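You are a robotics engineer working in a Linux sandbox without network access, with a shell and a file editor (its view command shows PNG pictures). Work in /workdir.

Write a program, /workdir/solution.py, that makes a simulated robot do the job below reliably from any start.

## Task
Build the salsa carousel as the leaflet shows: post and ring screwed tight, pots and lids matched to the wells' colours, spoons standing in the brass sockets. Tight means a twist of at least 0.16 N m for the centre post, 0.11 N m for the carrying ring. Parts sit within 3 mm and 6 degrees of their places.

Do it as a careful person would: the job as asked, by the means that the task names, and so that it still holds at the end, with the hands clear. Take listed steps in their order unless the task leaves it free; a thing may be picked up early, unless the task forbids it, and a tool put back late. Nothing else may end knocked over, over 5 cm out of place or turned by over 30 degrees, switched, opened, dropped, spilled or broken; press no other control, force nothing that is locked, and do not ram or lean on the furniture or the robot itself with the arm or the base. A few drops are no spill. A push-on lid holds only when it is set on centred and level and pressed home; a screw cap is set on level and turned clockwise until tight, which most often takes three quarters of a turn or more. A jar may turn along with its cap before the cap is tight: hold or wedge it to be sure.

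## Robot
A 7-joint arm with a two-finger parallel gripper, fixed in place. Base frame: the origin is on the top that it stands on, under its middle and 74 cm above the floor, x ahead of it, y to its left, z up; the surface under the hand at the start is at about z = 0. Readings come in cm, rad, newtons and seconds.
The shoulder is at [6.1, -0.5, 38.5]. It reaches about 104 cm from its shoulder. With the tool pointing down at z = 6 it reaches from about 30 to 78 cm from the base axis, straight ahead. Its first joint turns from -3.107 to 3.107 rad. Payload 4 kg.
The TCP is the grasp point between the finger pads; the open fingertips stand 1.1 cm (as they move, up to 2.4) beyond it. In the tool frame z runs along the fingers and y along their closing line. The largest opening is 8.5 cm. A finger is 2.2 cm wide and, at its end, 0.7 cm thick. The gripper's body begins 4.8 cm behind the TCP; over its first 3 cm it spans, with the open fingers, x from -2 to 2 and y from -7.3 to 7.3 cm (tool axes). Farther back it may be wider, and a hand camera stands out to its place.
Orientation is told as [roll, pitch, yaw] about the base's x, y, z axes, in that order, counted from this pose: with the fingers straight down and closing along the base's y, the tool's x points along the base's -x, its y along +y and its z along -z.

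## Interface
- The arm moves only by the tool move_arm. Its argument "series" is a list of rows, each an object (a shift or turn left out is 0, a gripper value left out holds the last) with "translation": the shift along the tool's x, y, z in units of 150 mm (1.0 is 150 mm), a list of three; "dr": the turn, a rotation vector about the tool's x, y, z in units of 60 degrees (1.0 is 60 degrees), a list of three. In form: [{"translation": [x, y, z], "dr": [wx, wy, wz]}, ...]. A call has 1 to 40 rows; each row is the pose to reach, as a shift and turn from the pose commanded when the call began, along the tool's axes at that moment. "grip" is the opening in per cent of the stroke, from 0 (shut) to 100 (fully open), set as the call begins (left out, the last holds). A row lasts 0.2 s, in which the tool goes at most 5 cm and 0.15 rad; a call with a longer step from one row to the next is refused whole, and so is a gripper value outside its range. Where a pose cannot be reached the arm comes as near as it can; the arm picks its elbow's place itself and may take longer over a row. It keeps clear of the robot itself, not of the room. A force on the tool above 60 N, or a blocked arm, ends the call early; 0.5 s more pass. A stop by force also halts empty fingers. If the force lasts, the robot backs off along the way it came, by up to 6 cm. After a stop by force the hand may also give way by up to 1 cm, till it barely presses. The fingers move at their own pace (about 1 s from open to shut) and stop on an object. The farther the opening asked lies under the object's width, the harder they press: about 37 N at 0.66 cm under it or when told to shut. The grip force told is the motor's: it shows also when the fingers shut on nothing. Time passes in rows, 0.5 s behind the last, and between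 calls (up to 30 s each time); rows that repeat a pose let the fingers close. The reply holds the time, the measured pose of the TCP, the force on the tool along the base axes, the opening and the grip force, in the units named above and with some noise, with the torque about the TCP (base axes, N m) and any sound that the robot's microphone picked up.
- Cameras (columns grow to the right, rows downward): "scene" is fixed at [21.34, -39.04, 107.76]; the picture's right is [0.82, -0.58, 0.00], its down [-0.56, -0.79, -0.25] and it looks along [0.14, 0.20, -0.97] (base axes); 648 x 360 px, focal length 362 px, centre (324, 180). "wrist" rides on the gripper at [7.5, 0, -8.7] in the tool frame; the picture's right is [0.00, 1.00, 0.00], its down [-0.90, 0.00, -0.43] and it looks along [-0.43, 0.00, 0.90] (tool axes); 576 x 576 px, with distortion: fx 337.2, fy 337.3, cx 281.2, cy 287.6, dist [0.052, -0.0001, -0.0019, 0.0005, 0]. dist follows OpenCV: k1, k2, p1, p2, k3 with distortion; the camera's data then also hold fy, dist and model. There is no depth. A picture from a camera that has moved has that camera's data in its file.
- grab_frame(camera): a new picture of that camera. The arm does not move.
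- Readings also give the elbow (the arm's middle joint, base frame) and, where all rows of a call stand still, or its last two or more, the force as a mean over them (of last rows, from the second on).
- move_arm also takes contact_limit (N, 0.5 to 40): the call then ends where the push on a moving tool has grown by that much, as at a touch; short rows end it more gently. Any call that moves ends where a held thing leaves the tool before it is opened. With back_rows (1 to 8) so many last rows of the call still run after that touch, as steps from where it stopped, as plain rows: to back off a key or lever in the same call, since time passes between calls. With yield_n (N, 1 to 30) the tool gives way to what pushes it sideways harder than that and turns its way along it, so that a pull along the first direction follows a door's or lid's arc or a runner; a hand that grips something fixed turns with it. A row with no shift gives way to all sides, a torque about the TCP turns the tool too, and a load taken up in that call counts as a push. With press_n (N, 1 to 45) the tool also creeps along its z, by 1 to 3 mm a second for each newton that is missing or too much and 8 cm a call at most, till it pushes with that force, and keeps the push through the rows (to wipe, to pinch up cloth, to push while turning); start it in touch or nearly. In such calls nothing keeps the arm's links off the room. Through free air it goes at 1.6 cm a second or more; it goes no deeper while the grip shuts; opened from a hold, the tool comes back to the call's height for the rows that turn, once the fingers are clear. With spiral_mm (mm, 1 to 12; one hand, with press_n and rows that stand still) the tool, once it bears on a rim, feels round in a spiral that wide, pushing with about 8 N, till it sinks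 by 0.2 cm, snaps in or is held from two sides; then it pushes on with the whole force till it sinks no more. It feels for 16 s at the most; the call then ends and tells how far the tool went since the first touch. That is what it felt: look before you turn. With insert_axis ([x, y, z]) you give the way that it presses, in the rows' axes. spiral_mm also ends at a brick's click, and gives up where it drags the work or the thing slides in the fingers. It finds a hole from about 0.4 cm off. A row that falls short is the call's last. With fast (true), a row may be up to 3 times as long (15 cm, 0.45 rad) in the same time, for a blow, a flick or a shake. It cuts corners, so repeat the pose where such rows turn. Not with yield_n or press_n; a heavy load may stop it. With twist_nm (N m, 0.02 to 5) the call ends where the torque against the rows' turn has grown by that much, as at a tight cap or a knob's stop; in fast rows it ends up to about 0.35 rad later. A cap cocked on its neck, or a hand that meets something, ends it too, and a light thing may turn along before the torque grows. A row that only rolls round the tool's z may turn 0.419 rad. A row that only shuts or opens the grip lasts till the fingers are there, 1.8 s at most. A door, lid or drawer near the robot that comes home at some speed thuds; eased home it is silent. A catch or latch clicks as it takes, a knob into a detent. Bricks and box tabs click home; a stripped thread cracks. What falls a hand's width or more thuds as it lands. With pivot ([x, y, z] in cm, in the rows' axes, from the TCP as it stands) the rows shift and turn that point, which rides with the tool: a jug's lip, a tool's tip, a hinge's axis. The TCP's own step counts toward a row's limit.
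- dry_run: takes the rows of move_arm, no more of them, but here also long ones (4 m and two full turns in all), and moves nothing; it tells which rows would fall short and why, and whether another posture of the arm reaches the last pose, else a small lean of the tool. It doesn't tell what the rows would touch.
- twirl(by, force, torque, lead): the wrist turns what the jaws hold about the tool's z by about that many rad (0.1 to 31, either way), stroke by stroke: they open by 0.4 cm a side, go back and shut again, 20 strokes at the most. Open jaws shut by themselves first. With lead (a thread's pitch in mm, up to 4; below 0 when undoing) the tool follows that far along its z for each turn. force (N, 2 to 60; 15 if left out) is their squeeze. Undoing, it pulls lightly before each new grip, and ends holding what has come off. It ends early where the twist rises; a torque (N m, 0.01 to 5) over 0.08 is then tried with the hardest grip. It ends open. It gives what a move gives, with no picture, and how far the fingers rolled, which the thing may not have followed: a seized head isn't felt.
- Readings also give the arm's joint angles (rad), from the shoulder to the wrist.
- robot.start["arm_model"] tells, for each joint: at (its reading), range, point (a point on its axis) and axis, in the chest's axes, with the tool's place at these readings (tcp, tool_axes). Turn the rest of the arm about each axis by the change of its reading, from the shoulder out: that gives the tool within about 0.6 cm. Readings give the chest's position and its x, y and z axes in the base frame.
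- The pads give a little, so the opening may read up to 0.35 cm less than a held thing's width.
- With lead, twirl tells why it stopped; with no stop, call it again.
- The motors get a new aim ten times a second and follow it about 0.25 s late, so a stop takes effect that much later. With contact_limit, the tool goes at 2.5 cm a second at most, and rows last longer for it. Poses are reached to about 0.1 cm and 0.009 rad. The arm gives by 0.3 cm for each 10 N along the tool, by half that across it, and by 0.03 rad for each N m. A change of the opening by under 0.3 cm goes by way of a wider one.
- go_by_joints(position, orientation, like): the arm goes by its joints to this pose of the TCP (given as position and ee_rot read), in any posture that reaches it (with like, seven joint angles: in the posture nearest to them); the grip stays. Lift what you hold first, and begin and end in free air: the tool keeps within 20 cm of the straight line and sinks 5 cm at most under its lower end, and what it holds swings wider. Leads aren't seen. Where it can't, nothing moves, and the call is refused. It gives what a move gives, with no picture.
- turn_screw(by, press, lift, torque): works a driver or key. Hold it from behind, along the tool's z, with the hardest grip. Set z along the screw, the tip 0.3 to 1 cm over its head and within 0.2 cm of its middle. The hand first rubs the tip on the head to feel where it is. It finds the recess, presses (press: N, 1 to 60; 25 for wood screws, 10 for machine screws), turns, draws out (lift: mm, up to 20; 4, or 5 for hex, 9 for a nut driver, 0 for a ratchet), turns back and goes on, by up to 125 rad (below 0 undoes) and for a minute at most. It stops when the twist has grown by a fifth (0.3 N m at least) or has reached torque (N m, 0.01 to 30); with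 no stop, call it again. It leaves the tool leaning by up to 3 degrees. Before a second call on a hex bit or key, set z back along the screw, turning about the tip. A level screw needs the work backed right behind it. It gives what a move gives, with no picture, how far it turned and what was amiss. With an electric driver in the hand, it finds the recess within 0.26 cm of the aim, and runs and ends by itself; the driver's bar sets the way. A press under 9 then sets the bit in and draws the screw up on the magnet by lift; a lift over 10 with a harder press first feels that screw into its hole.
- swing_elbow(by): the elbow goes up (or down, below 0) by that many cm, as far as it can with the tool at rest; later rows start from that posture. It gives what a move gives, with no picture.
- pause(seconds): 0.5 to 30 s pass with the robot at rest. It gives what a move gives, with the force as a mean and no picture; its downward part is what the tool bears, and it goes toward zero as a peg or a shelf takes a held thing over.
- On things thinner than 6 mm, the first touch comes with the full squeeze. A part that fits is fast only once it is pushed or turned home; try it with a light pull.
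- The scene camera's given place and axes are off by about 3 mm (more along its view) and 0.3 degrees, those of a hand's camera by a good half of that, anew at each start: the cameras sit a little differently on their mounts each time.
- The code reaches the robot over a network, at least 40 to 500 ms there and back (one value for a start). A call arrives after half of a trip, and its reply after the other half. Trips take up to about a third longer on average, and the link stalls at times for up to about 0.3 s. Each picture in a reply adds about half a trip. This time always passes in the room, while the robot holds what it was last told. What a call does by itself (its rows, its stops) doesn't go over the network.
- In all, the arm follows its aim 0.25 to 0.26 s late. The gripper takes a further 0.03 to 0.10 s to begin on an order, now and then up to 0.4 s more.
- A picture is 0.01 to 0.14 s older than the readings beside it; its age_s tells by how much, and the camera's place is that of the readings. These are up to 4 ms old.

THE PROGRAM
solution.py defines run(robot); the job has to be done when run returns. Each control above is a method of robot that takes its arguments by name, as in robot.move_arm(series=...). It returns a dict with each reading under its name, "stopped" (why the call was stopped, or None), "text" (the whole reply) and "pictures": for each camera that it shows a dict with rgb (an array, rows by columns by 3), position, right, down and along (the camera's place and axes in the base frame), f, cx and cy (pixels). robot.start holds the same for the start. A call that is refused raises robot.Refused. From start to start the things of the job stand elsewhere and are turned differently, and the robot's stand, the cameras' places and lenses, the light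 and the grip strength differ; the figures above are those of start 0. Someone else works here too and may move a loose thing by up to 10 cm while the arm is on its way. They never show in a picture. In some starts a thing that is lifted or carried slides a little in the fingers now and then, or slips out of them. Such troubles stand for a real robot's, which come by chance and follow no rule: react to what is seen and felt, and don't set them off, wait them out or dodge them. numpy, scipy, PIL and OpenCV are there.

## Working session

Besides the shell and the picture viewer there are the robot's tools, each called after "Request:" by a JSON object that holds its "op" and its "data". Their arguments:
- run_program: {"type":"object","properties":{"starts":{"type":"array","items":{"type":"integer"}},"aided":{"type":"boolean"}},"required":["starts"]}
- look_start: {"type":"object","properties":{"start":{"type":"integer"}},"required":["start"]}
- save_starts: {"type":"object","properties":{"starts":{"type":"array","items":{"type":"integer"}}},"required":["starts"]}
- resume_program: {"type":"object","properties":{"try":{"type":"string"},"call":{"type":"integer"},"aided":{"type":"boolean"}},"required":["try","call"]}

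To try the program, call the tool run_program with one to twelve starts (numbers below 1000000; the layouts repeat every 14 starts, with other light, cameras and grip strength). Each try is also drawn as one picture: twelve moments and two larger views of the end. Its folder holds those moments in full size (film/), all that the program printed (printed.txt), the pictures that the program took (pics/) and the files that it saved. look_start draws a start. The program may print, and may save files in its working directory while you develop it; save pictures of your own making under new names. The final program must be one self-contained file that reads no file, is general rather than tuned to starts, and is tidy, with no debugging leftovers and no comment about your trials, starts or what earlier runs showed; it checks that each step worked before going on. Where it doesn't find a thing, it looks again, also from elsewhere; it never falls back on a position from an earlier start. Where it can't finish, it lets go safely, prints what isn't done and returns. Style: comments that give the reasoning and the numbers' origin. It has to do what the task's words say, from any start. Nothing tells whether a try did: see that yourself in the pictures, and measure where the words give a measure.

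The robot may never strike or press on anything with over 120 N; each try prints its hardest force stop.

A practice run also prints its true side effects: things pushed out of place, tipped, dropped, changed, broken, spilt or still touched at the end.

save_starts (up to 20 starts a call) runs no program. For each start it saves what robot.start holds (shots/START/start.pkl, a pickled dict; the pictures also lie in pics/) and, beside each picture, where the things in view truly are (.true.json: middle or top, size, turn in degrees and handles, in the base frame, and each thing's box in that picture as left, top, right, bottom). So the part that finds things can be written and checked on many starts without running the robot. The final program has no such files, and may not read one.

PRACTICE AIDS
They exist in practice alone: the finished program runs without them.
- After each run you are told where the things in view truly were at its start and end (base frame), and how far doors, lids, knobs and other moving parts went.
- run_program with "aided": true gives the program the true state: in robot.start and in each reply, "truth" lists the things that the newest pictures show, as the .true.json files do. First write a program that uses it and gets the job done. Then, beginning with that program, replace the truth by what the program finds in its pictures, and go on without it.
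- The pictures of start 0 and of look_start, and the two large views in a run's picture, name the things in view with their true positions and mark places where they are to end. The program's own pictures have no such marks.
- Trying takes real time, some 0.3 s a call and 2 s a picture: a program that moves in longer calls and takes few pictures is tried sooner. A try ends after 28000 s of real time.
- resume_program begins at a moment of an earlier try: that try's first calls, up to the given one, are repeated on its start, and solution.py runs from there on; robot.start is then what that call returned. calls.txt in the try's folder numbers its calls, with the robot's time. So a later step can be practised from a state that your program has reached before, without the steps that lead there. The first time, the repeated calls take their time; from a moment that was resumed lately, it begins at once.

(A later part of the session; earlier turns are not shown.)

```bash
cd /workdir; cat src/g_detect.py src/h_arm.py
```

```text
# ---------------------------------------------------------------- finding things by their colours

def tints(view):
    """Red and blue against green, and brightness, all as logarithms."""
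    log = np.log(view.soft + 4)
    return log[..., 0] - log[..., 1], log[..., 2] - log[..., 1], log[..., 1]


def table_tint(views):
    """The commonest warm tint in views of the table: the reference that takes out the light's colour cast."""
    u, v = np.concatenate([np.array(tints(view)[:2])[:, view.free > 0][:, ::7] for view in views], 1)
    counts, us, vs = np.histogram2d(u, v, (np.arange(0.04, 0.4, 0.01), np.arange(-0.6, -0.1, 0.01)))
    i, j = np.unravel_index(cv2.GaussianBlur(counts, (0, 0), 1.5).argmax(), counts.shape)
    return us[i] + 0.005, vs[j] + 0.005


def paint_map(view, table):
    """For each pixel the paints that it may be. The bounds lie midway between the kit's colours and the table's."""
    u, v, light = tints(view)
    u, v = u - table[0], v - table[1]
    bare = (np.abs(u) < 0.05) & (np.abs(v) < 0.07) & (view.free > 0)
    light = light - (np.percentile(light[bare], 60) if bare.sum() > 500 else np.log(160))
    grey = (u < -0.05) & (u > -0.28) & (v > 0.13)
    paints = (WOOD * ((np.abs(u) < 0.09) & (v > -0.24) & (v < 0.12) & (light > -0.55))
              + DARK * (grey & (light < -0.45)) + WHITE * (grey & (light > -0.55))
              + BROWN * ((u > 0) & (u < 0.28) & (v > -0.2) & (v < 0.22) & (light < -0.38))
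              + RED * ((u > 0.22) & (v > -0.05) & (light > -1.3)) + GREEN * (u < -0.25)
              + YELLOW * ((v < -0.26) & (u > -0.1) & (u < 0.27) & (light > -0.8))
              + CLAY * ((u > 0.25) & (v < 0.08) & (light < -0.75)))
    return np.uint16((paints + OPEN) * (view.free > 0))


def paints_at(view, places, points):
    return view.paints.take(view.pixels(places, points))


def likeness(views, probes, places, axes):
    """How well the colours suit a part at each of the places: the geometric mean of its probes' shares of hits."""
    result = np.ones(len(places))
    for paint, points in probes:
        alive = np.flatnonzero(result > 0)
        hits, seen = np.zeros(len(alive)), np.zeros(len(alive))
        for view in views:
            paints = paints_at(view, places[alive], points @ axes.T)
            seen += (paints > 0).sum(1)
            hits += ((paints > 0) & ((paints & abs(paint) > 0) == (paint > 0))).sum(1)
        # One view can be fooled by what lies behind, so hits count fully only if a second one has some too.
        share = hits / np.maximum(seen, min(1.5, 0.8 * len(views)) * len(points))
        result[alive] *= np.where(share > 0.12, share, 0)
    return result ** (1 / len(probes))


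def candidates(views, part, places, most=6):
    """The best upright poses of a part at the places, by colour alone."""
    paint, points = part.probes[0]
    middle = points[np.argsort(np.hypot(points[:, 0], points[:, 1]))[:3]] * (0.5, 0.5, 1)
    places = places[np.any([paints_at(view, places, middle) & paint for view in views], (0, 2))]
    count = 1 if part.alike == ROUND else int(2 * PI * max(part.radius, 3) / part.alike / 0.9)
    turns = [rot_z(k * 2 * PI / part.alike / count) for k in range(count)]
    scores = np.array([likeness(views, part.probes, places, axes) for axes in turns])
    found, best = [], scores.max(0)
    while len(found) < most and best.size and best.max() > max([0.4] + [0.7 * score for score, _ in found]):
        k = best.argmax()
        found.append((best[k], Pose(places[k], turns[scores[:, k].argmax()])))
        best[np.linalg.norm(places - places[k], axis=1) < max(2, part.radius)] = 0
    return found


# ---------------------------------------------------------------- finding a thing however it lies

WAYS = 8  # directions of edges that are told apart


def edge_maps(view, known):
    """For each direction, how clear an edge runs near each pixel. The known (bodies, pose) things' are left out."""
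    dx, dy = (cv2.Sobel(view.soft, -1, *order, scale=1 / 8) / (view.soft.mean(2, keepdims=True) + 30)
              for order in ((1, 0), (0, 1)))
    xx, xy, yy = (dx * dx).mean(2), (dx * dy).mean(2), (dy * dy).mean(2)
    clear = view.free / (xx + yy + (2.5 * Trace.FAINT) ** 2)
    for k, (bodies, pose) in enumerate(known):
        for u, v in np.int32(Trace(view, bodies, pose, known[:k] + known[k + 1:], 0).uv + 0.5):
            cv2.circle(clear, (int(u), int(v)), 2, 0, -1)
    maps = []
    for angle in np.arange(WAYS) * 2 * PI / WAYS:
        along = np.clip(((yy - xx) * np.cos(angle) - 2 * xy * np.sin(angle)) * clear, 0, None) ** 2
        maps.append(cv2.GaussianBlur(cv2.dilate(np.float32(along), np.ones((5, 5), np.uint8)), (0, 0), 1.5))
    return np.array(maps)


def thinned(points, count):
    return points[np.linspace(0, len(points) - 1, min(count, len(points))).astype(int)]


def paint_share(views, part, middles, axes):
    """How much of the part would show its own paints, with its middle at each of the places."""
    points = 0.8 * (thinned(part.skin, 14) - part.middle) @ axes.T
    paints = np.array([paints_at(view, middles, points) for view in views])
    return np.sum(paints & part.paints > 0, (0, 2)) / np.maximum(np.sum(paints > 0, (0, 2)), 20)


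def outline_share(views, maps, part, middles, axes):
    """How much of the part's outline the pictures would show, with its middle at each of the places."""
    total, seen, whole, centre = 0, 0, 0, middles.mean(0)
    for view, edge_map in zip(views, maps):
        eye = (view.camera.p - centre) @ axes + part.middle
        points, ways = (thinned(array, 70) for array in edges_of(part.bodies, eye))
        keep = ~hidden(points, eye, [(part.bodies, Pose())])
        points, ways = (points[keep] - part.middle) @ axes.T, ways[keep] @ axes.T
        runs = view.project(centre + points + 0.1 * ways) - view.project(centre + points)
        way = np.rint(heading(runs.T) * WAYS / PI).astype(int) % WAYS
        pixels = view.pixels(middles, points)
        total = total + edge_map.take(pixels + np.int32(way * view.free.size)).sum(1)
        seen, whole = seen + view.free.take(pixels).sum(1), whole + len(points)
    return total / np.maximum(seen, 0.6 * whole)


def rummage(views, part, known, resting):
    """Tries the part at every attitude and at every place that resting(axes) gives for its middle."""
    maps, rough = [edge_maps(view, known) for view in views], []
    for axes in part.attitudes():
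        middles = resting(axes)
        share = paint_share(views, part, middles, axes)
        middles, share = middles[share > 0.35], np.minimum(share[share > 0.35], 0.7)
        if len(middles):
            score = outline_share(views, maps, part, middles, axes) * share
            rough += [(score[k], Pose(middles[k], axes) * Pose(-part.middle)) for k in np.argsort(-score)[:4]]
    picks = []
    for _, pose in sorted(rough, key=lambda option: -option[0])[:400]:
        apart = [np.linalg.norm(pose(part.skin[::40]) - other(part.skin[::40]), axis=1).mean() for other in picks]
        if min(apart, default=9) > 1.0 and len(picks) < 20:
            picks.append(pose)
    return picks


def overlap(part, pose, things):
    """How much of the part's core would lie inside the (bodies, pose) things."""
    core = pose(part.middle + 0.8 * (thinned(part.skin, 60) - part.middle))
    return np.mean(np.any([body.holds(place.inv()(core)) for bodies, place in things for body in bodies], 0))


def fit_freely(views, part, pose, others):
    """Fits a part that may have shifted or tilted any way by a few mm."""
    tilt = 0.5 / part.size
    turn = 0 if part.alike == ROUND else min(0.8 / part.radius, 0.3)
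    return fit(views, part.bodies, pose, (0.4, 0.4, 0.5, tilt, tilt, turn), pose * Pose(part.middle), others)


def fit_any_turn(views, part, pose, others):
    """Fits a part that may have turned about its own axis. Colours tell apart what looks alike in outline."""
    count, options = max(8, int(2 * PI * part.radius / 1.7)), []
    for k in range(count // part.alike):
        turned = pose * spin(k * 2 * PI / count)
        found = fit(views, part.bodies, turned, (0.4, 0.4, 0, 0, 0, PI / count), turned, others)
        hits = [np.mean(paints_at(view, found.pose.p[None], points @ found.pose.R.T) & paint > 0)
                for view in views for paint, points in part.probes if paint > 0]
        options.append((found.support + sum(hits) / max(len(hits), 1), found))
    return best(options)[1]


# ---------------------------------------------------------------- the arm

# From the arm's model: its first axis, the shoulder, the links' lengths, and the wrist in the tool's axes.
BASE_AXIS, SHOULDER = np.array([6.0, 0.0, 0.0]), np.array([6.1, -0.5, 38.5])
UPPER_ARM, FOREARM, WRIST = 42.08, 31.44, np.array([0.0, 0.0, -30.95])
STROKE = 8.5


class Trouble(Exception):
    """Something has not worked; the text says what."""


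def bearing(point):
    return heading(point - BASE_AXIS)


def backed(tool, distance):
    return tool * Pose(-distance * UP)


def wrist_angles(pose):
    """The tool's lean and its twist, both counted from the bearing of the TCP. The last joint is at twist - pi."""
    axes = rot_z(-bearing(pose.p)) @ pose.R
    lean = swing(-UP, axes[:, 2])
    return lean, heading((rot(-lean) @ axes @ TOOL_DOWN)[:, 0]) % (2 * PI)


def ease(pose):
    """How far from its limits the arm is at this pose, in cm or sixths of a rad; below 0 it should not go there.

    The elbow's range keeps the wrist 25.2 to 72.8 cm from the shoulder. The wrist's joints end at 3.05, 2.04 and
    3.05 rad and need some to spare, since the elbow's swivel adds to them.
    """
    reach = pose(WRIST) - SHOULDER
    span, twist = np.linalg.norm(reach), wrist_angles(pose)[1]
    spare = [twist - 0.5, 2 * PI - 0.5 - twist]
    if pose.tilt < PI - 0.42:
        # A hand that leans far can bend the wrist to its end, or flip it over: work out its joints, elbow up.
        inner = np.arccos(np.clip((span ** 2 + FOREARM ** 2 - UPPER_ARM ** 2) / (2 * span * FOREARM), -1, 1))
        axes = (rot_z(heading(reach)) @ rot([0, np.arccos(reach[2] / span) + inner, 0])).T @ pose.R
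        roll, bend, last = heading(axes[:, 2]), np.arccos(np.clip(axes[2, 2], -1, 1)), heading(axes[2])
        spare += [2.0 - abs(roll), bend - 0.3, 1.9 - bend, 2.6 - abs(last)]
    return min(span - 25.7, 72 - span, 6 * min(spare))


def lengths(path, step, turn):
    """The way gone at each pose of a path, counted in steps of so many cm or turns of so many rad."""
    return np.cumsum([0] + [max(a.distance(b) / step, a.angle(b) / turn, 1e-6) for a, b in zip(path, path[1:])])


def legs(path, step):
    """Cuts a path into the rows of calls that start and end gently and turn by less than half a turn each."""
    gone = lengths(path, step, 0.14)
    calls = int(gone[-1] / 20) + 1
    t = np.linspace(0, 1, int(1.25 * gone[-1] / calls) + 2)[1:]
    for call in range(calls):
        places = np.interp((call + (t + t * t * (3 - 2 * t)) / 2) * gone[-1] / calls, gone, range(len(path)))
        before = np.minimum(places.astype(int), len(path) - 2)
        yield [path[k].toward(path[k + 1], place - k) for k, place in zip(before, places)]


class Arm:
    """Keeps track of the commanded pose (aim), from which the rows count, and of the measured one (pose)."""

    def __init__(self, robot):
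        self.robot = robot
        self.load, self.load_width = None, 0.0  # the part in the fingers
        self.mount = np.zeros(6)
        self.read(robot.start)
        self.aim = self.pose
        self.camera = self.pose.inv() * camera_of(robot.start['pictures']['wrist'])

    def read(self, reply):
        self.reply, self.width, self.joints = reply, reply['gripper_width'], reply['joint angles']
        self.pose = Pose(reply['position'], Rotation.from_euler('xyz', reply['ee_rot']).as_matrix() @ TOOL_DOWN)

    def call(self, control, **arguments):
        try:
            self.read(getattr(self.robot, control)(**arguments))
        except self.robot.Refused as refusal:
            raise Trouble('the robot refused a move: %s' % refusal) from refusal

    def look(self):
        picture = self.robot.grab_frame(camera='wrist')['pictures']['wrist']
        self.pose = camera_of(picture) * self.camera.inv()
        return View(picture, self.pose, self.width, self.mount)

    def rows(self, poses, touching=False, **options):
        """One call through the poses; tells whether it ran to its end."""
        start, steps = self.aim, [self.aim.inv() * pose for pose in poses]
        series = [{'translation': (step.p / 15).tolist(), 'dr': (rotvec(step.R) * 3 / PI).tolist()} for step in steps]
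        self.call('move_arm', series=series, **options)
        self.aim, stop = poses[-1], self.reply['stopped'] or ''
        miss = self.pose.p - self.aim.p
        short = 'out of reach' in self.reply['text'] or np.linalg.norm(miss) > 0.8 or self.pose.angle(self.aim) > 0.1
        if "row's line" in stop:
            way = unit(self.aim.p - start.p)
            self.aim = self.aim + way * (miss @ way)
        elif stop or short:
            self.aim = self.pose
        elif 'press_n' in options:
            self.aim = self.aim + self.aim.R[:, 2] * (miss @ self.aim.R[:, 2])
        elif not touching:
            # In free air the arm scatters about its aim, so a part of each miss is the book-keeping's own error.
            self.aim = self.aim.toward(self.pose, 0.3)
        self.check_load()
        return not (stop or short)

    def check_load(self):
        if self.load and self.width < self.load_width - 0.25:
            self.call('pause', seconds=1.0)  # empty fingers take that long to meet
            self.load_width = self.width
            if self.width < 0.15:
                self.load.lose()
                self.load = None
                raise Trouble('it slipped out of the fingers')

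    def line(self, goal, step=3.0, **options):
        return all(self.rows(leg, **options) for leg in legs([self.aim, goal], step))

    def shift(self, way, **options):
        return self.line(self.aim + way, **options)

    def rise_to(self, height):
        if self.aim.p[2] < height - 0.1:
            self.shift((height - self.aim.p[2]) * UP)

    def settle(self, goal):
        """Goes to goal, and once more if the arm's scatter has left it over 0.6 mm off."""
        for _ in range(2):
            if self.pose.distance(goal) > 0.06 or self.pose.angle(goal) > 0.008:
                self.line(goal)

    def arc(self, goal):
        """A path from the aim to goal round the base, turning the wrist the way that avoids its last joint's end."""
        ends = []
        for pose in self.aim, goal:
            lean, twist = wrist_angles(pose)
            ends.append(np.r_[np.linalg.norm(flat(pose.p - BASE_AXIS)), bearing(pose.p), pose.p[2], twist, lean])
        ends[0][3] += 2 * PI * np.round((self.joints[6] + PI - ends[0][3]) / (2 * PI))
        return [Pose(BASE_AXIS + r * level(angle) + z * UP, rot_z(angle) @ rot(lean) @ hand_axes(twist))
                for r, angle, z, twist, *lean in np.linspace(*ends, 50)]

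    def follow(self, path):
        for leg in legs([self.aim] + path, 3.5 if self.load else 4.2):
            if not self.rows(leg) and (self.pose.distance(leg[-1]) > 1.5 or self.pose.angle(leg[-1]) > 0.2):
                raise Trouble('the arm did not get through')

    def raise_elbow(self):
        """The elbow drifts sideways as the hand turns, and that uses up the wrist's range."""
        axis = unit(self.pose(WRIST) - SHOULDER)
        out = np.cross(axis, np.cross(self.reply['elbow'] - SHOULDER, axis))
        sag = np.linalg.norm(out) * np.hypot(*axis[:2]) - out[2]
        if sag > 2.5:
            self.call('swing_elbow', by=float(sag))

    def untangle(self):
        """Brings a wrist that has flipped over back to the usual posture, high over everything on the table."""
        if abs(self.joints[4]) > 2.2 or self.joints[5] < -0.3:
            self.rise_to(40)
            angle = float(bearing(self.aim.p))
            self.call('go_by_joints', position=(BASE_AXIS + 45 * level(angle) + 40 * UP).tolist(),
                      orientation=[0, 0, wrap(angle + PI)], like=[angle, 0.5, 0, 1.5, 0, 1.1, 0])
            self.aim = self.pose

    def grip(self, width):
        self.rows([self.aim], touching=True, grip=float(np.clip(100 * width / STROKE, 0, 100)))

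    def twist(self, readings):
        """The torque about the vertical, as a mean: single readings scatter by 0.025 N m."""
        torques = [self.reply['wrist_torque'][2]]
        while len(torques) < readings:
            self.call('pause', seconds=0.5)
            torques.append(self.reply['wrist_torque'][2])
        return np.mean(torques)


# ---------------------------------------------------------------- the room

PLATE = Box((-8.8, -12.8, 6), (12.5, 22.2, 9.7))  # the robot's mounting plate, which overhangs the table
MAST = np.array([-2.0, 17.0, 0.0])                # a mast stands on it here


class Room:
    """The height of everything known, on a grid, widened by each of several gaps."""

    CELL, CORNER, SHAPE = 0.25, np.array([-40.0, -90.0]), (560, 720)
    GAPS = (0.25, 0.5, 0.75, 1.0, 1.5, 2.0)

    def __init__(self, parts):
        points = np.vstack([PLATE.skin()] + [circle(r, 60) + MAST for r in np.arange(0.2, 6, MESH)]
                           + [part.pose(part.skin) for part in parts if part.pose])
        top = np.zeros(self.SHAPE, np.float32)
        np.maximum.at(top, self.cells(points), points[:, 2])
        self.tops = {gap: cv2.dilate(top, self.disc(gap)) for gap in self.GAPS}
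        self.ground = cv2.erode(self.tops[0.25], self.disc(0.5))  # what bears a thing: the heights, a little narrowed

    def disc(self, radius):
        return cv2.getStructuringElement(cv2.MORPH_ELLIPSE, (2 * int(radius / self.CELL) + 1,) * 2)

    def cells(self, points):
        index = np.clip((points[..., :2] - self.CORNER) / self.CELL, 0, np.array(self.SHAPE) - 1).astype(int)
        return index[..., 0], index[..., 1]

    def rise(self, points, gap=2.0):
        """How far the points have to rise to clear everything within gap of them."""
        return np.max(self.tops[gap][self.cells(points)] - points[..., 2], -1)

    def gap(self, points):
        """The sideways room round the points, which they also keep on their way down; below 0, how deep they hit."""
        result = min(-self.rise(points, 0.25), 0)
        for gap in self.GAPS:
            if self.rise(points, gap) > -0.1:
                break
            result = gap
        return result

    def resting(self, part, places, axes):
        """Where the part's middle is if it rests at the places: on the table, or on top of what stands there."""
        points = (part.skin - part.middle) @ axes.T
        points = np.vstack([points[points[:, 2].argmin()], thinned(points[points[:, 2] < 0.2], 40)])
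        table = -points[0, 2]
        heights = np.max(self.ground[self.cells(places[:, None] + points)] - points[:, 2], 1)
        raised = (heights > table + 0.3) & (heights < table + 12)
        return np.vstack([(places + table * UP)[self.ground[self.cells(places)] == 0],
                          (places + np.outer(heights, UP))[raised]])
```

```bash
cd /workdir; cat src/j_world.py
```

```text
# ---------------------------------------------------------------- keeping track of the things

def grid(centre, span, step):
    """Places on the table round centre, as far as the arm can work there."""
    ticks = np.arange(-span, span + 0.1, step)
    places = np.stack(np.meshgrid(centre[0] + ticks, centre[1] + ticks, [0.0]), -1).reshape(-1, 3)
    out = np.linalg.norm(places - BASE_AXIS, axis=1)
    return places[(out > 18) & (out < 85) & (np.linalg.norm(places - flat(centre), axis=1) < span)]


class World:
    """Where everything is, as last seen, and how to move the hand among it."""

    def __init__(self, robot):
        self.arm = Arm(robot)
        scene = camera_of(robot.start['pictures']['scene'])
        self.ahead = bearing(scene.p - scene.R[:, 2] * scene.p[2] / scene.R[2, 2])  # where the scene camera aims
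        self.tint = None   # the table's, in this light
        self.bench = None  # an outline within which there surely is table
        self.leaflet, self.foot, self.block = make_leaflet(), make_foot(), make_block()
        self.bearing, self.turntable, self.post, self.ring = make_bearing(), make_turntable(), make_post(), make_ring()
        self.pots = [make_pot(colour) for colour in COLOURS]
        self.lids = [make_lid(colour) for colour in COLOURS]
        self.spoons = [make_spoon(k + 1) for k in range(3)]
        self.small = [*self.pots, *self.lids, self.bearing, self.ring, self.post]
        # From large to small: what is found rules out its own patch of the table for the rest.
        self.laid_out = [self.foot, self.turntable, self.block, *self.small]
        self.kit = self.laid_out + self.spoons

    # Moving

    def room(self, *without):
        return Room([part for part in [self.leaflet] + self.kit if part not in without and part is not self.arm.load])

    def hand(self, width=None):
        return hand_skin(round(min(self.arm.width if width is None else width, STROKE), 1))

    def overhang(self, point):
        """How far the point is outside the bench; below 0, how far inside."""
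        return -cv2.pointPolygonTest(self.bench, (float(point[0]), float(point[1])), True)

    def raised(self, room, path):
        """The path, raised where it comes near something. A held part is kept low, so that it can't fall far."""
        hand, load, heights = self.hand(), self.arm.load, []
        gone = lengths([Pose(flat(pose.p), pose.R) for pose in path], 1, 1 / 8)
        for pose, way in zip(path, gone):
            gap = 1.0 if min(way, gone[-1] - way) < 4 else 2.0  # the arm is slow and exact near the ends
            points = pose(hand)
            # A held part may slide 3 cm. An empty hand passes over the 12 cm spoons, wherever they have been put.
            rise = room.rise(pose(load.offset(load.skin[::3])), gap) + 3 if load else 12.5 - points[:, 2].min()
            heights.append(pose.p[2] + max(rise, room.rise(points, gap) + 1.5, 0))
        # Up 2 cm early and down 2 cm late, on ramps.
        heights = np.max(heights - np.maximum(np.abs(np.subtract.outer(gone, gone)) - 2, 0), 1)
        return [Pose(flat(pose.p) + z * UP, pose.R) for pose, z in zip(path, heights)]

    def route(self, goal):
        """The way to goal; with a load, the one that keeps it lowest and over the table."""
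        room, arc = self.room(), self.arm.arc(goal)
        if not self.arm.load:
            return self.raised(room, arc)
        side, options = np.cross(UP, unit(flat(goal.p - arc[0].p))), []
        for bulge, late in [(0, 1)] + list(itertools.product((6, -6, 12, -12, 18, -18), (1, 2))):
            swerve = bulge * np.sin(PI * np.linspace(0, 1, len(arc)) ** late)
            path = self.raised(room, [pose + out * side for pose, out in zip(arc, swerve)])
            heights = [pose.p[2] for pose in path]
            strain = max(0, *(-ease(pose) for pose in path[2:-2:2]))
            risk = max(0, *(self.overhang(pose.p) - 3 for pose in path))
            options.append((-max(heights) - np.mean(heights) - 0.15 * abs(bulge) - 30 * strain - 2 * risk, path))
        return best(options)[1]

    def go(self, goal):
        """Takes the hand to goal: straight up, over or round what is in the way, and straight down."""
        arm = self.arm
        if np.linalg.norm(flat(goal.p - arm.aim.p)) > 0.4 or arm.aim.angle(goal) > 0.08:
            if not arm.load:
                arm.untangle()
            path = self.route(goal)
            arm.rise_to(path[0].p[2])
            if not arm.load:
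                arm.raise_elbow()
            arm.follow(path)
        if arm.aim.distance(goal) > 0.3 or arm.aim.angle(goal) > 0.02:
            arm.follow([goal])

    def viewpoint(self, point, height, twist):
        """A pose from which the camera sees point, with the wrist as near that twist as may be."""
        room, options = self.room(), []
        for turn, pitch, higher in itertools.product(np.arange(0.8, 5.5, 0.2), (0, 0.2, 0.4), (0, 6, 12)):
            # The camera looks 0.44 rad toward the fingers; the point is put a little to their free side.
            axes = hand_axes(bearing(point) + turn, pitch)
            sight = axes @ np.array([-np.sin(0.3), 0, np.cos(0.3)])
            eye = point + sight * (height + higher + 8.7 - point[2]) / sight[2]
            pose = Pose(eye - axes @ self.arm.camera.p, axes)
            if ease(pose) > 0.5 and room.rise(pose(self.hand())) < -1.5:
                options.append((-abs(turn - twist) - pitch - 0.2 * higher, pose))
        return best(options)[1] if options else self.lookout(bearing(point))

    def lookout(self, angle):
        """From here, leaning by 0.35 rad, the camera looks nearly straight down and sees the arm's whole reach."""
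        return Pose(BASE_AXIS + 42 * level(angle) + 34 * UP, hand_axes(angle + PI, 0.35))

    # Seeing

    def look(self, pose=None):
        if pose:
            self.go(pose)
        view = self.arm.look()
        view.paints = paint_map(view, self.tint or table_tint([view]))
        return view

    def look_round(self, point, height=24):
        twists = (1.0, 2.4, 3.9, 5.3) if self.arm.joints[6] < 0 else (5.3, 3.9, 2.4, 1.0)
        return [self.look(self.viewpoint(point, height, twist)) for twist in twists]

    def others(self, part):
        return [(other.bodies, other.pose) for other in self.kit if other.pose and other is not part]

    def fit_resting(self, views, part, pose):
        """Fits a part that may have slid or turned a little on what it rests on."""
        turn = min(0.8 / part.size, 0.3) if part.alike != ROUND or pose.tilt > 0.1 else 0
        return fit(views, part.bodies, pose, (0.6, 0.6, 0, 0, 0, turn), Pose(pose(part.middle)), self.others(part))

    def mounted(self):
        return self.turntable.base is self.foot

    def shift_to(self, part, pose):
        """Notes a new pose. The foot is out of sight under the mounted turntable, so it goes by that."""
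        if part is self.turntable and self.mounted():
            self.foot.put(upright(*pose.p[:2]))
        part.put(pose, part.base)

    def confirm(self, part, views):
        """Measures a part anew, or what it is seated on. What isn't where it was counts as lost."""
        if part.rides_on(self.foot) or part is self.foot:
            measured = [self.turntable if self.mounted() else self.foot]
        else:
            measured = [part.base or part]
        for thing in measured + [part] * (part in self.spoons and part.base is not None):
            found = self.fit_resting(views, thing, thing.pose)
            if found.count < 12:
                continue
            # A spoon's hollow may face any way, and the turntable spins freely.
            if thing in self.spoons or thing is self.turntable and found.support < 0.75:
                found = fit_any_turn(views, thing, thing.pose, self.others(thing))
            if found.support < 0.45:
                (self.foot if thing is self.turntable and self.mounted() else thing).lose()
                raise Trouble('the %s is not where it was' % thing.name)
            self.shift_to(thing, found.pose)

    # Finding

    def free_places(self, part):
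        """A grid of the places where the part could stand: not in another, nor behind the leaflet."""
        places = grid(BASE_AXIS, 85, 0.25 if part.radius < 2.2 else 0.5 if part.radius < 12 else 0.7)
        for other in [self.leaflet] + self.laid_out:
            if other.pose:
                local = other.pose.inv()(places)[:, :2]
                if other in (self.leaflet, self.block):
                    inside = np.all((local > other.skin.min(0)[:2] - 0.5) & (local < other.skin.max(0)[:2] + 0.5), 1)
                else:
                    inside = np.linalg.norm(local, axis=1) < other.radius
                places = places[~inside]
        return places

    def find(self, part, views):
        """Searches the views, by its colours, for a part that stands on the table."""
        options = []
        for score, pose in candidates(views, part, self.free_places(part)):
            found = Fit(pose, 1, 0) if part is self.leaflet else self.fit_resting(views, part, pose)
            if found.support > 0.5 and score > (0.85 if part is self.leaflet else 0.5):
                options.append((score * found.support, found.pose))
        if options:
            part.put(best(options)[1])
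        return bool(options)

    def calibrate(self, views, parts):
        for part, pose in zip(parts, calibrate(views, [(part.bodies, part.pose) for part in parts])):
            part.put(pose)

    def survey(self):
        """Finds the kit, sweeping outward from where the scene camera aims, and calibrates the wrist camera on it."""
        self.arm.rise_to(36)  # over the leaflet, the tallest thing here
        self.arm.grip(STROKE)
        first = [self.ahead + turn for turn in (-0.3, 0.1, 0.5, 0.9)]
        first = first if bearing(self.arm.aim.p) < self.ahead + 0.3 else first[::-1]
        further = [self.ahead + turn for turn in (1.3, 1.7, -0.7, -1.1, -1.5, -1.9)]
        views, close = [self.look(self.lookout(angle)) for angle in first], []
        self.tint = table_tint(views)
        for angle in [angle for angle in further if abs(angle) < 1.8] + first:
            if all([part.pose or self.find(part, views) for part in (self.leaflet, self.foot)]):
                if not close:
                    # Seen from all round and from near and far, the foot tells how the camera really sits.
                    close = [self.look(self.viewpoint(self.foot.pose.p + 2 * UP, height, twist))
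                             for height, twist in ((26, 0.9), (15, PI), (22, 5.3))]
                    self.calibrate(views + close, [self.foot])
                if all([part.pose or self.find(part, views + close) for part in self.laid_out]):
                    break
            views.append(self.look(self.lookout(angle)))
        if not close:
            raise Trouble('the leaflet or the foot is not to be seen')
        found = [part for part in self.laid_out if part.pose]
        self.calibrate(views + close, found)
        # The table's edges aren't looked for, but there is table between the robot and the things that stand on it.
        self.bench = cv2.convexHull(np.float32(np.vstack([[0, 0]] + [part.pose(part.skin)[:, :2] for part in found])))
        for spoon, hole in zip(self.spoons, HOLES):
            spoon.base, spoon.offset = self.block, upright(*hole[:2], 0.6, PI / 2)

    def search(self, part, views, centre, span, guesses, floor):
        """How well the views show the part, standing or lying, anywhere round centre; and its pose there."""
        room, known, places = self.room(), self.others(part), grid(centre, span, 0.35 if span < 20 else 0.5)
        picks = rummage(views, part, known, lambda axes: room.resting(part, places, axes) + floor * UP)
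        fits = [fit_freely(views, part, pose, known) for pose in picks + guesses]
        fits = [found for found in fits if found.count > 30 and overlap(part, found.pose, known) < 0.25]
        if not fits:
            return 0.0, None

        def worth(found):
            # The light shades a part, so it need not show its paints all over.
            paint = paint_share(views, part, found.pose(part.middle)[None], found.pose.R)[0]
            return found.support * min(paint / 0.7, 1)

        found = max(fits, key=worth)
        if part.alike != ROUND:
            found = fit_freely(views, part, fit_any_turn(views, part, found.pose, known).pose, known)
        if found.pose.tilt < 0.08 and abs(found.pose.p[2] - floor) < 0.3:
            found = self.fit_resting(views, part, upright(*found.pose.p[:2], floor, found.pose.yaw))
        return worth(found), found.pose

    def leads(self, part, last, guesses, floor):
        """Where to look closely for a part: where it was last, then at what wider and wider views suggest."""
        if last:
            yield last
            yield self.search(part, self.look_round(flat(last.p), 38), last.p, 30, guesses, floor)[1]
        views = [self.look(self.lookout(self.ahead + turn)) for turn in np.arange(-1.1, 1.4, 0.3)
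                 if abs(self.ahead + turn) < 1.9]
        yield self.search(part, views, BASE_AXIS, 85, guesses, floor)[1]

    def locate(self, part, guesses):
        """Finds a part that has been moved or has fallen. The foot is found by the turntable once that covers it."""
        sought = self.turntable if part is self.foot and self.mounted() else part
        floor = sought.offset.p[2] if sought is not part else 0.0
        for lead in filter(None, self.leads(sought, part.last, guesses, floor)):
            worth, pose = self.search(sought, self.look_round(flat(lead.p)), lead.p, 14, guesses, floor)
            if worth > 0.6:
                if part is self.block and part.last and pose.angle(part.last) > PI / 2:
                    pose = pose * spin(PI)  # its ends look alike, but its holes aren't all still full
                return self.shift_to(sought, pose)
        raise Trouble('the %s is not to be seen' % part.name)
```

```bash
cd /workdir; cat src/k_handling.py
```

```text
# ---------------------------------------------------------------- taking things and setting them down

PADS = Pose((0, 0, 1.2))  # the middle of the shut fingers' pads, in the tool's axes
LEAN = 0.85               # the most that the hand can lean before its camera meets the table


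class Seat(collections.namedtuple('Seat', 'base offset')):
    @property
    def pose(self):
        return self.base.pose * self.offset

    def spun(self):
        return [Seat(self.base, self.offset * spin(k * 2 * PI / ROUND)) for k in range(ROUND)]


def way_out(part):
    """The shift that takes a part from under the robot's plate, so far that it can rise past it."""
    out = flat(part.pose.p - np.clip(part.pose.p, PLATE.middle - PLATE.half, PLATE.middle + PLATE.half))
    return unit(out) * max(part.radius + 2.0 - np.linalg.norm(out), 0)


class Handling(World):

    def merit(self, room, tool, width):
        """How good a pose of the hand is: room round the fingers first, then ease for the arm. Below 0 it is bad."""
        gap, slack = room.gap(tool(self.hand(width))), ease(tool)
        return min(gap, 1.5) + 3 * min(gap, 0) + 0.1 * min(slack, 4) + 5 * min(slack, 0)

    def best_seat(self, room, part, seats, grip):
        def worth(seat):
            tool = seat.pose * grip
            # With the camera on the outer side, the seat stays in view below the part.
            outward = flat(tool.p - self.foot.pose.p) @ tool.R[:, 0] / 6 if seat.base.rides_on(self.foot) else 0
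            # A screw is set on with the wrist wound back.
            return (self.merit(room, tool, part.girth + 1.0) + 0.4 * outward
                    - 0.03 * abs(wrist_angles(tool)[1] - (5.3 if part.torque else PI)))

        return best((worth(seat), seat) for seat in seats)

    def top_grip(self, part, seats):
        """The grip from above, in the part's axes, that best suits both the taking and one of the seats."""
        room, options = self.room(part), []
        for grip in part.grips:
            tools = [part.pose * turn * grip for turn in part.spins()]
            take, tool = best((self.merit(room, tool, part.girth + 1.8) - 0.02 * abs(wrist_angles(tool)[1] - PI), tool)
                              for tool in tools)
            give = self.best_seat(room, part, seats, grip)[0] if seats else take
            if take > -2:
                options.append((min(take, give) + 0.3 * (take + give) - (PI - grip.tilt), part.pose.inv() * tool))
        if not options:
            raise Trouble('there is no room for the hand')
        return best(options)[1]

    def side_grip(self, part):
        """A grip across a fallen part's waist. The more the hand leans toward its top, the less it has to later."""
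        room, options = self.room(part), []
        waist, girth = part.pose(part.waist[0] * UP), part.waist[1]
        tips = self.hand(girth)[self.hand(girth)[:, 2] > fingertip(girth) - 0.1]
        ways = [heading(part.pose.R[:, 2])] if part.pose.tilt < 2.9 else np.arange(12) * PI / 6
        for way, lean, side in itertools.product(ways, (0.8, 0.7, 0.5, 0.25, 0), (1, -1)):
            lean = min(lean, max(part.pose.tilt - 0.7, 0))  # the part's top has to stay out of the palm
            tool = backed(Pose(waist, hand_axes(way + PI * (side < 0), side * lean)), fingertip(girth) - 1.2)
            tool += max(room.rise(tool(tips), 0.25) + 0.2, 0) * UP
            merit = self.merit(room, tool, girth + 1.2)
            if tool(tips)[:, 2].min() < waist[2] - 0.1 and merit > -1:
                options.append((2 * min(merit, 0) + 0.3 * merit + 4 * lean + 0.1 * side, part.pose.inv() * tool))
        if not options:
            raise Trouble('there is no room for the hand')
        return best(options)[1]

    def stays(self, part):
        """Measures the part in a new picture; tells whether it is about as it was thought to be."""
        before = part.pose
        self.confirm(part, [self.look()])
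        return part.pose.distance(before) < 0.8 and part.pose.angle(before) < 0.4

    def approach(self, part, grip, opening):
        """Brings the open fingers round the part; tells whether the grip still suits it."""
        arm = self.arm
        arm.grip(opening)
        self.go(backed(part.pose * grip, 7))
        if not self.stays(part):
            return False
        arm.line(backed(part.pose * grip, 3.5))
        if not arm.line(part.pose * grip, contact_limit=4):
            part.lose()
            raise Trouble('the fingers met something')
        # Things get moved while the arm is on its way, so the last word is a picture from between the fingers.
        if not self.stays(part):
            arm.line(backed(arm.aim, 7))
            return False
        arm.settle(part.pose * grip)
        return True

    def take(self, part, seats=()):
        """Grips a standing part from above, so that it can go into one of the seats, and a fallen one from the side."""
        arm, fallen = self.arm, part.fallen
        girth = part.waist[1] if fallen else part.girth
        for _ in range(3):
            grip = self.side_grip(part) if fallen else self.top_grip(part, seats)
            if self.approach(part, grip, girth + (1.2 if fallen else 1.8)):
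                break
        else:
            raise Trouble('it keeps changing its place')
        arm.grip(0)
        if not (0.3 if fallen else girth - 0.35) < arm.width < girth + 0.35:
            part.lose()
            raise Trouble('the fingers did not close on it as they should')
        # The pads centre and align the part across themselves; along them the hand's small miss stays in the grip.
        miss = arm.pose.inv() * part.pose * grip
        part.base, part.offset = arm, Pose(miss.p * (1, 0, 1), rot(rotvec(miss.R) * (0, 1, 0))) * grip.inv()
        arm.load, arm.load_width = part, arm.width

    def lift(self, part):
        self.arm.shift((3.2 if part in self.spoons else 0.8) * UP, step=1.0)
        out = way_out(part)
        if out.any() and not self.arm.shift(out, contact_limit=8):
            raise Trouble('it does not come out from under the plate')

    def measure_held(self, part, view, doubt=False):
        """Finds how the part sits in the fingers; tells whether it has slid along the pads or swung between them."""
        views, before = [view.from_hand()], part.offset

        def worth(found):
            return found.support - 1 / np.sqrt(found.count + 1)  # few edges are easily matched by chance

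        def slid(x, z, pitch):
            start = PADS * Pose((x, 0, z), rot([0, pitch, 0])) * PADS.inv() * before
            return fit(views, part.bodies, start, (0.5, 0.12, 0.6, 0, 0.12, 0), PADS)

        # One view tells depth poorly, so a wide search has to be clearly better than the grip as it was made.
        found = fit(views, part.bodies, before, (0.08, 0.08, 0.08, 0, 0.012, 0), PADS)
        if found.support < 0.75 and part is self.turntable:  # the hub's facets twist it as the fingers shut
            before = max(found, fit_any_turn(views, part, before, ()), key=worth).pose
            found = fit(views, part.bodies, before, (0.08, 0.08, 0.08, 0, 0.012, 0), PADS)
        if found.support < 0.7 or doubt:
            wide = slid(0, 0, 0)
            if wide.support < 0.75:
                starts = itertools.product((0, -0.8, 0.8), (0, 1, 2, 3), (0, -0.22, 0.22, -0.44, 0.44))
                wide = max(itertools.starmap(slid, starts), key=worth)
            if worth(wide) > worth(found) + (0.03 if doubt else 0.1):
                found = wide
        part.offset = found.pose if found.support > 0.5 else before
        return part.offset.distance(before) > 0.35 or part.offset.angle(before) > 0.05

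    def set_in(self, part, seats):
        """Carries the held part over the handiest of the seats, lines it up by sight, and lowers it in."""
        arm, doubt = self.arm, False
        seat = self.best_seat(self.room(), part, seats, part.offset.inv())[1]

        def tool(height):
            return seat.pose * part.offset.inv() + (part.travel + height) * UP

        for _ in range(5):
            view = self.look(tool(part.depth + 3))
            slid = self.measure_held(part, view, doubt)
            if slid and part.torque:
                raise Trouble('it has slid in the fingers')  # it has to turn about the hand's own axis
            if part is not self.turntable:  # that one hides the foot
                self.confirm(seat.base, [view])
            if slid and (arm.aim.distance(tool(part.depth + 3)) > 0.8 or arm.aim.angle(tool(0)) > 0.1):
                seat = self.best_seat(self.room(), part, seats, part.offset.inv())[1]
                continue
            if arm.line(tool(part.depth + 0.5), contact_limit=5):
                arm.settle(tool(part.depth + 0.5))
                if self.lower(part, tool(0).p[2]):
                    return seat
            arm.shift((tool(part.depth + 3).p[2] - arm.aim.p[2]) * UP, step=1.0)
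            if doubt:
                break
            doubt = True
        raise Trouble('it does not go into its seat')

    def lower(self, part, home):
        """Lowers till touch, and feels for the opening if that is on a rim; tells whether the hand got to home."""
        arm = self.arm
        for attempt in range(4):
            if arm.shift((home - 0.7 - arm.aim.p[2]) * UP, step=0.5, contact_limit=5, touching=True):
                return False
            high = arm.pose.p[2] - home
            if high < min(part.depth / 2, 0.45) or high > part.depth + 0.4 or attempt == 3:
                break
            arm.rows([arm.aim] * 2, press_n=8, spiral_mm=3, insert_axis=(-UP @ arm.aim.R).tolist())
            arm.aim = arm.pose
        return -0.5 < high < part.depth / 2

    def back_off(self):
        self.arm.grip(self.arm.width + 1.0)
        self.arm.line(backed(self.arm.aim, 6))

    def let_go(self, part, pose, base=None):
        self.arm.load = None
        part.put(pose, base)
        self.back_off()

    def clear_spot(self, part):
        """A place on the table, in easy reach and off the carousel, where the hand can come in from any side."""
        room = self.room()
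        places = np.array([place for place in grid(BASE_AXIS, 62, 1.0) if self.overhang(place) < -2])
        footprint = np.vstack([circle(r, 0, 36) for r in np.linspace(0.5, part.size, 8)])
        funnel = np.vstack([circle(r, max(r - part.size - 2, 0), 24) for r in np.arange(1, 22, 1.5)])
        cost = (100 * (room.rise(places[:, None] + footprint, 1.0) > 0) + room.rise(places[:, None] + funnel)
                + np.maximum(40 - np.linalg.norm(places - BASE_AXIS, axis=1), 0) * 0.5
                + np.linalg.norm(places - flat(self.arm.aim.p), axis=1) * 0.03)
        if self.foot.pose:
            cost += 20 * (np.linalg.norm(places - self.foot.pose.p, axis=1) < self.turntable.radius + part.size + 2)
        return places[cost.argmin()]

    def spoon_holes(self):
        """The empty sockets and holes of the block."""
        seats = [Seat(self.turntable, upright(*socket[:2], 1.4)) for socket in SOCKETS]
        seats += [Seat(self.block, upright(*hole[:2], 0.6)) for hole in HOLES]
        taken = [spoon.pose for spoon in self.spoons if spoon.pose and spoon is not self.arm.load]
        return [seat for seat in seats if seat.base.pose and all(seat.pose.distance(pose) > 1.5 for pose in taken)]

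    def put_down(self, part):
        """Sets the held part down: upright if the hand can lean that far, else on its side for another grip."""
        arm = self.arm
        self.measure_held(part, self.look())
        slant = np.arctan2(-part.offset.R[0, 2], -part.offset.R[2, 2])  # the part's tilt under an upright hand
        left = max(abs(slant) - LEAN, 0)
        if left > part.steady:
            left = max(left, PI / 2)
        elif part in self.spoons:  # it can't stand by itself
            seat = self.set_in(part, [seat for hole in self.spoon_holes() for seat in hole.spun()])
            return self.let_go(part, seat.pose, seat.base)
        room, spot, options = self.room(), self.clear_spot(part), []
        for side in PI / 2, -PI / 2:  # the wrist leans most easily across the arm
            tool = Pose(R=hand_axes(bearing(spot) + side, np.sign(slant) * left - slant))
            tool += spot - flat(tool(part.offset(part.middle))) - tool(part.offset(part.skin))[:, 2].min() * UP
            options.append((self.merit(room, tool, arm.width + 1.0), tool))
        self.go(best(options)[1] + 3 * UP)
        arm.shift(-4.5 * UP, step=0.5, contact_limit=4, touching=True)
        self.let_go(part, part.pose)
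        part.lose()  # it may have rolled or toppled
```

```bash
cd /workdir; for s in 2 6; do echo == $s; awk '/^INSPECT/{f=1} f' runs/017_start$s/log.txt | grep -v "^  c" | head -24 | cut -c1-200; done
```

```text
== 2
INSPECT 
  seated turntable True 0.83/1452 misfit 0.12 off [-0.01,-0.0,-0.04] [31.59,23.99,2.8] err [-0.01,-0.01,0.03] yaw -0.2 tilt 0.0/0  
  seated centre post True 0.88/264 misfit 0.20 off [0.02,0.06,-0.01] [31.59,23.99,6.5] err [-0.01,-0.01,-0.03] tilt 0.0/0  
  seated carrying ring True 0.77/463 misfit 0.26 off [-0.06,0.01,0.05] [31.59,23.99,15.0] err [-0.01,-0.01,-0.04] yaw -1.0 tilt 0.0/0  
  seated yellow pot False 0.56/771 misfit 1.19 off [-0.03,-0.03,0.36] [35.99,28.36,3.6] err [-0.11,0.06,0.03] tilt 0.0/0  
  seated red pot False 0.57/599 misfit 1.17 off [-0.02,0.03,0.35] [25.6,25.62,3.6] err [0.0,-0.08,0.03] tilt 0.0/0  
  seated green pot False 0.65/508 misfit 1.15 off [-0.04,-0.01,0.34] [33.17,18.0,3.6] err [-0.03,0.1,0.03] tilt 0.0/0  
  seated yellow lid True 0.84/373 misfit 0.20 off [0.03,0.04,0.03] [35.99,28.36,8.2] err [-0.01,-0.04,0.01] tilt 0.0/0  
  seated red lid True 0.90/342 misfit 0.30 off [0.06,-0.05,0.04] [25.6,25.62,8.2] err [0.1,0.12,0.01] tilt 0.0/0  
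  seated green lid True 0.86/342 misfit 0.32 off [0.09,0.01,0.02] [33.17,18.0,8.2] err [-0.03,0.1,0.01] tilt 0.0/0  
  seated spoon 1 True 0.79/208 0.83/209 0.83/209 (9 fits) misfit 0.24 off [0.04,-0.03,0.06] [29.7,31.15,4.2] err [-0.0,-0.05,0.0] yaw -1.2 tilt 0.0/0  
  seated spoon 2 True 0.70/182 0.73/183 0.73/183 (9 fits) misfit 0.40 off [-0.03,-0.0,-0.0] [26.34,18.78,4.2] err [-0.06,-0.02,0.0] yaw -0.2 tilt 0.0/0  
  seated spoon 3 True 0.78/201 0.81/190 0.81/190 (9 fits) misfit 0.23 off [-0.04,0.03,0.03] [38.73,22.05,4.2] err [0.03,-0.05,0.0] yaw 0.8 tilt 0.0/0  
LOCATE yellow pot
  search yellow pot  0.51/701 0.54/692 0.43/1038 (23 fits) worth 0.54 at [36.02,28.36,8.46] tilt 156    
  search yellow pot  0.53/479 0.59/504 0.39/708 (23 fits) worth 0.59 at [36.04,28.45,8.78] tilt 160    
  search yellow pot  0.50/695 0.54/681 0.46/991 (23 fits) worth 0.54 at [36.0,28.38,8.47] tilt 156    
  search yellow pot  0.54/621 0.57/621 0.50/881 (23 fits) worth 0.57 at [36.15,28.25,7.99] tilt 147    
  search yellow pot  0.48/675 0.54/675 0.41/1005 (23 fits) worth 0.54 at [36.02,28.45,8.56] tilt 156    
  !! locate Trouble('the yellow pot is not to be seen') 
PRINT yellow pot: the yellow pot is not to be seen
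RECOVER 
LOCATE yellow pot
  search yellow pot  0.48/699 0.55/700 0.48/1023 (23 fits) worth 0.55 at [36.01,28.4,8.57] tilt 157    
== 6
INSPECT 
  seated turntable True 0.92/1455 misfit 0.03 off [-0.0,-0.0,-0.0] [30.55,23.55,2.8] err [-0.05,0.05,0.03] yaw -0.3 tilt 0.0/0  
  seated centre post True 0.90/273 misfit 0.17 off [-0.04,-0.03,0.01] [30.55,23.55,6.5] err [-0.05,-0.05,-0.03] tilt 0.0/0  
  seated carrying ring True 0.84/461 misfit 0.26 off [-0.05,0.02,0.05] [30.55,23.55,15.0] err [-0.05,-0.05,-0.04] yaw -0.1 tilt 0.0/0  
  seated yellow pot True 0.77/535 misfit 0.96 off [-0.06,-0.06,0.28] [34.96,27.92,3.6] err [0.06,0.02,0.03] tilt 0.0/0  
  seated red pot False 0.67/660 misfit 1.25 off [-0.15,0.01,0.35] [24.57,25.19,3.6] err [-0.13,0.09,0.03] tilt 0.0/0  
  seated green pot True 0.81/439 misfit 0.98 off [-0.05,-0.01,0.29] [32.12,17.56,3.6] err [0.02,0.06,0.03] tilt 0.0/0  
  seated yellow lid True 0.97/374 misfit 0.18 off [-0.02,0.03,0.04] [34.96,27.92,8.2] err [-0.04,0.02,0.01] tilt 0.0/0  
  seated red lid True 0.95/347 misfit 0.32 off [0.03,0.08,0.04] [24.57,25.19,8.2] err [-0.13,0.09,0.01] tilt 0.0/0  
  seated green lid True 0.87/341 misfit 0.26 off [0.05,-0.05,0.04] [32.12,17.56,8.2] err [-0.08,-0.04,0.01] tilt 0.0/0  
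  seated spoon 1 True 0.83/205 0.84/195 0.84/195 (9 fits) misfit 0.37 off [-0.02,-0.07,0.09] [28.67,30.71,4.2] err [-0.13,0.01,0.0] yaw -0.3 tilt 0.0/0  
  seated spoon 2 True 0.80/187 0.84/187 0.84/187 (9 fits) misfit 0.19 off [-0.06,0.01,0.01] [25.29,18.35,4.2] err [-0.11,-0.05,0.0] yaw -0.3 tilt 0.0/0  
  seated spoon 3 True 0.84/203 0.88/188 0.88/188 (9 fits) misfit 0.41 off [-0.07,-0.06,0.06] [37.69,21.6,4.2] err [0.09,0.1,0.0] yaw 0.7 tilt 0.0/0  
LOCATE red pot
  search red pot  0.63/705 0.63/697 0.61/979 (23 fits) worth 0.63 at [24.65,25.17,8.61] tilt 160    
  locate red pot    [25.55,25.16,11.08] err [-0.05,0.07,2.41] tilt 160.1/0  
TAKE red pot
PRINT red pot: there is no room for the hand
RECOVER 
TAKE red pot
PRINT red pot: there is no room for the hand
RECOVER 
TAKE red pot
PRINT red pot: there is no room for the hand
```

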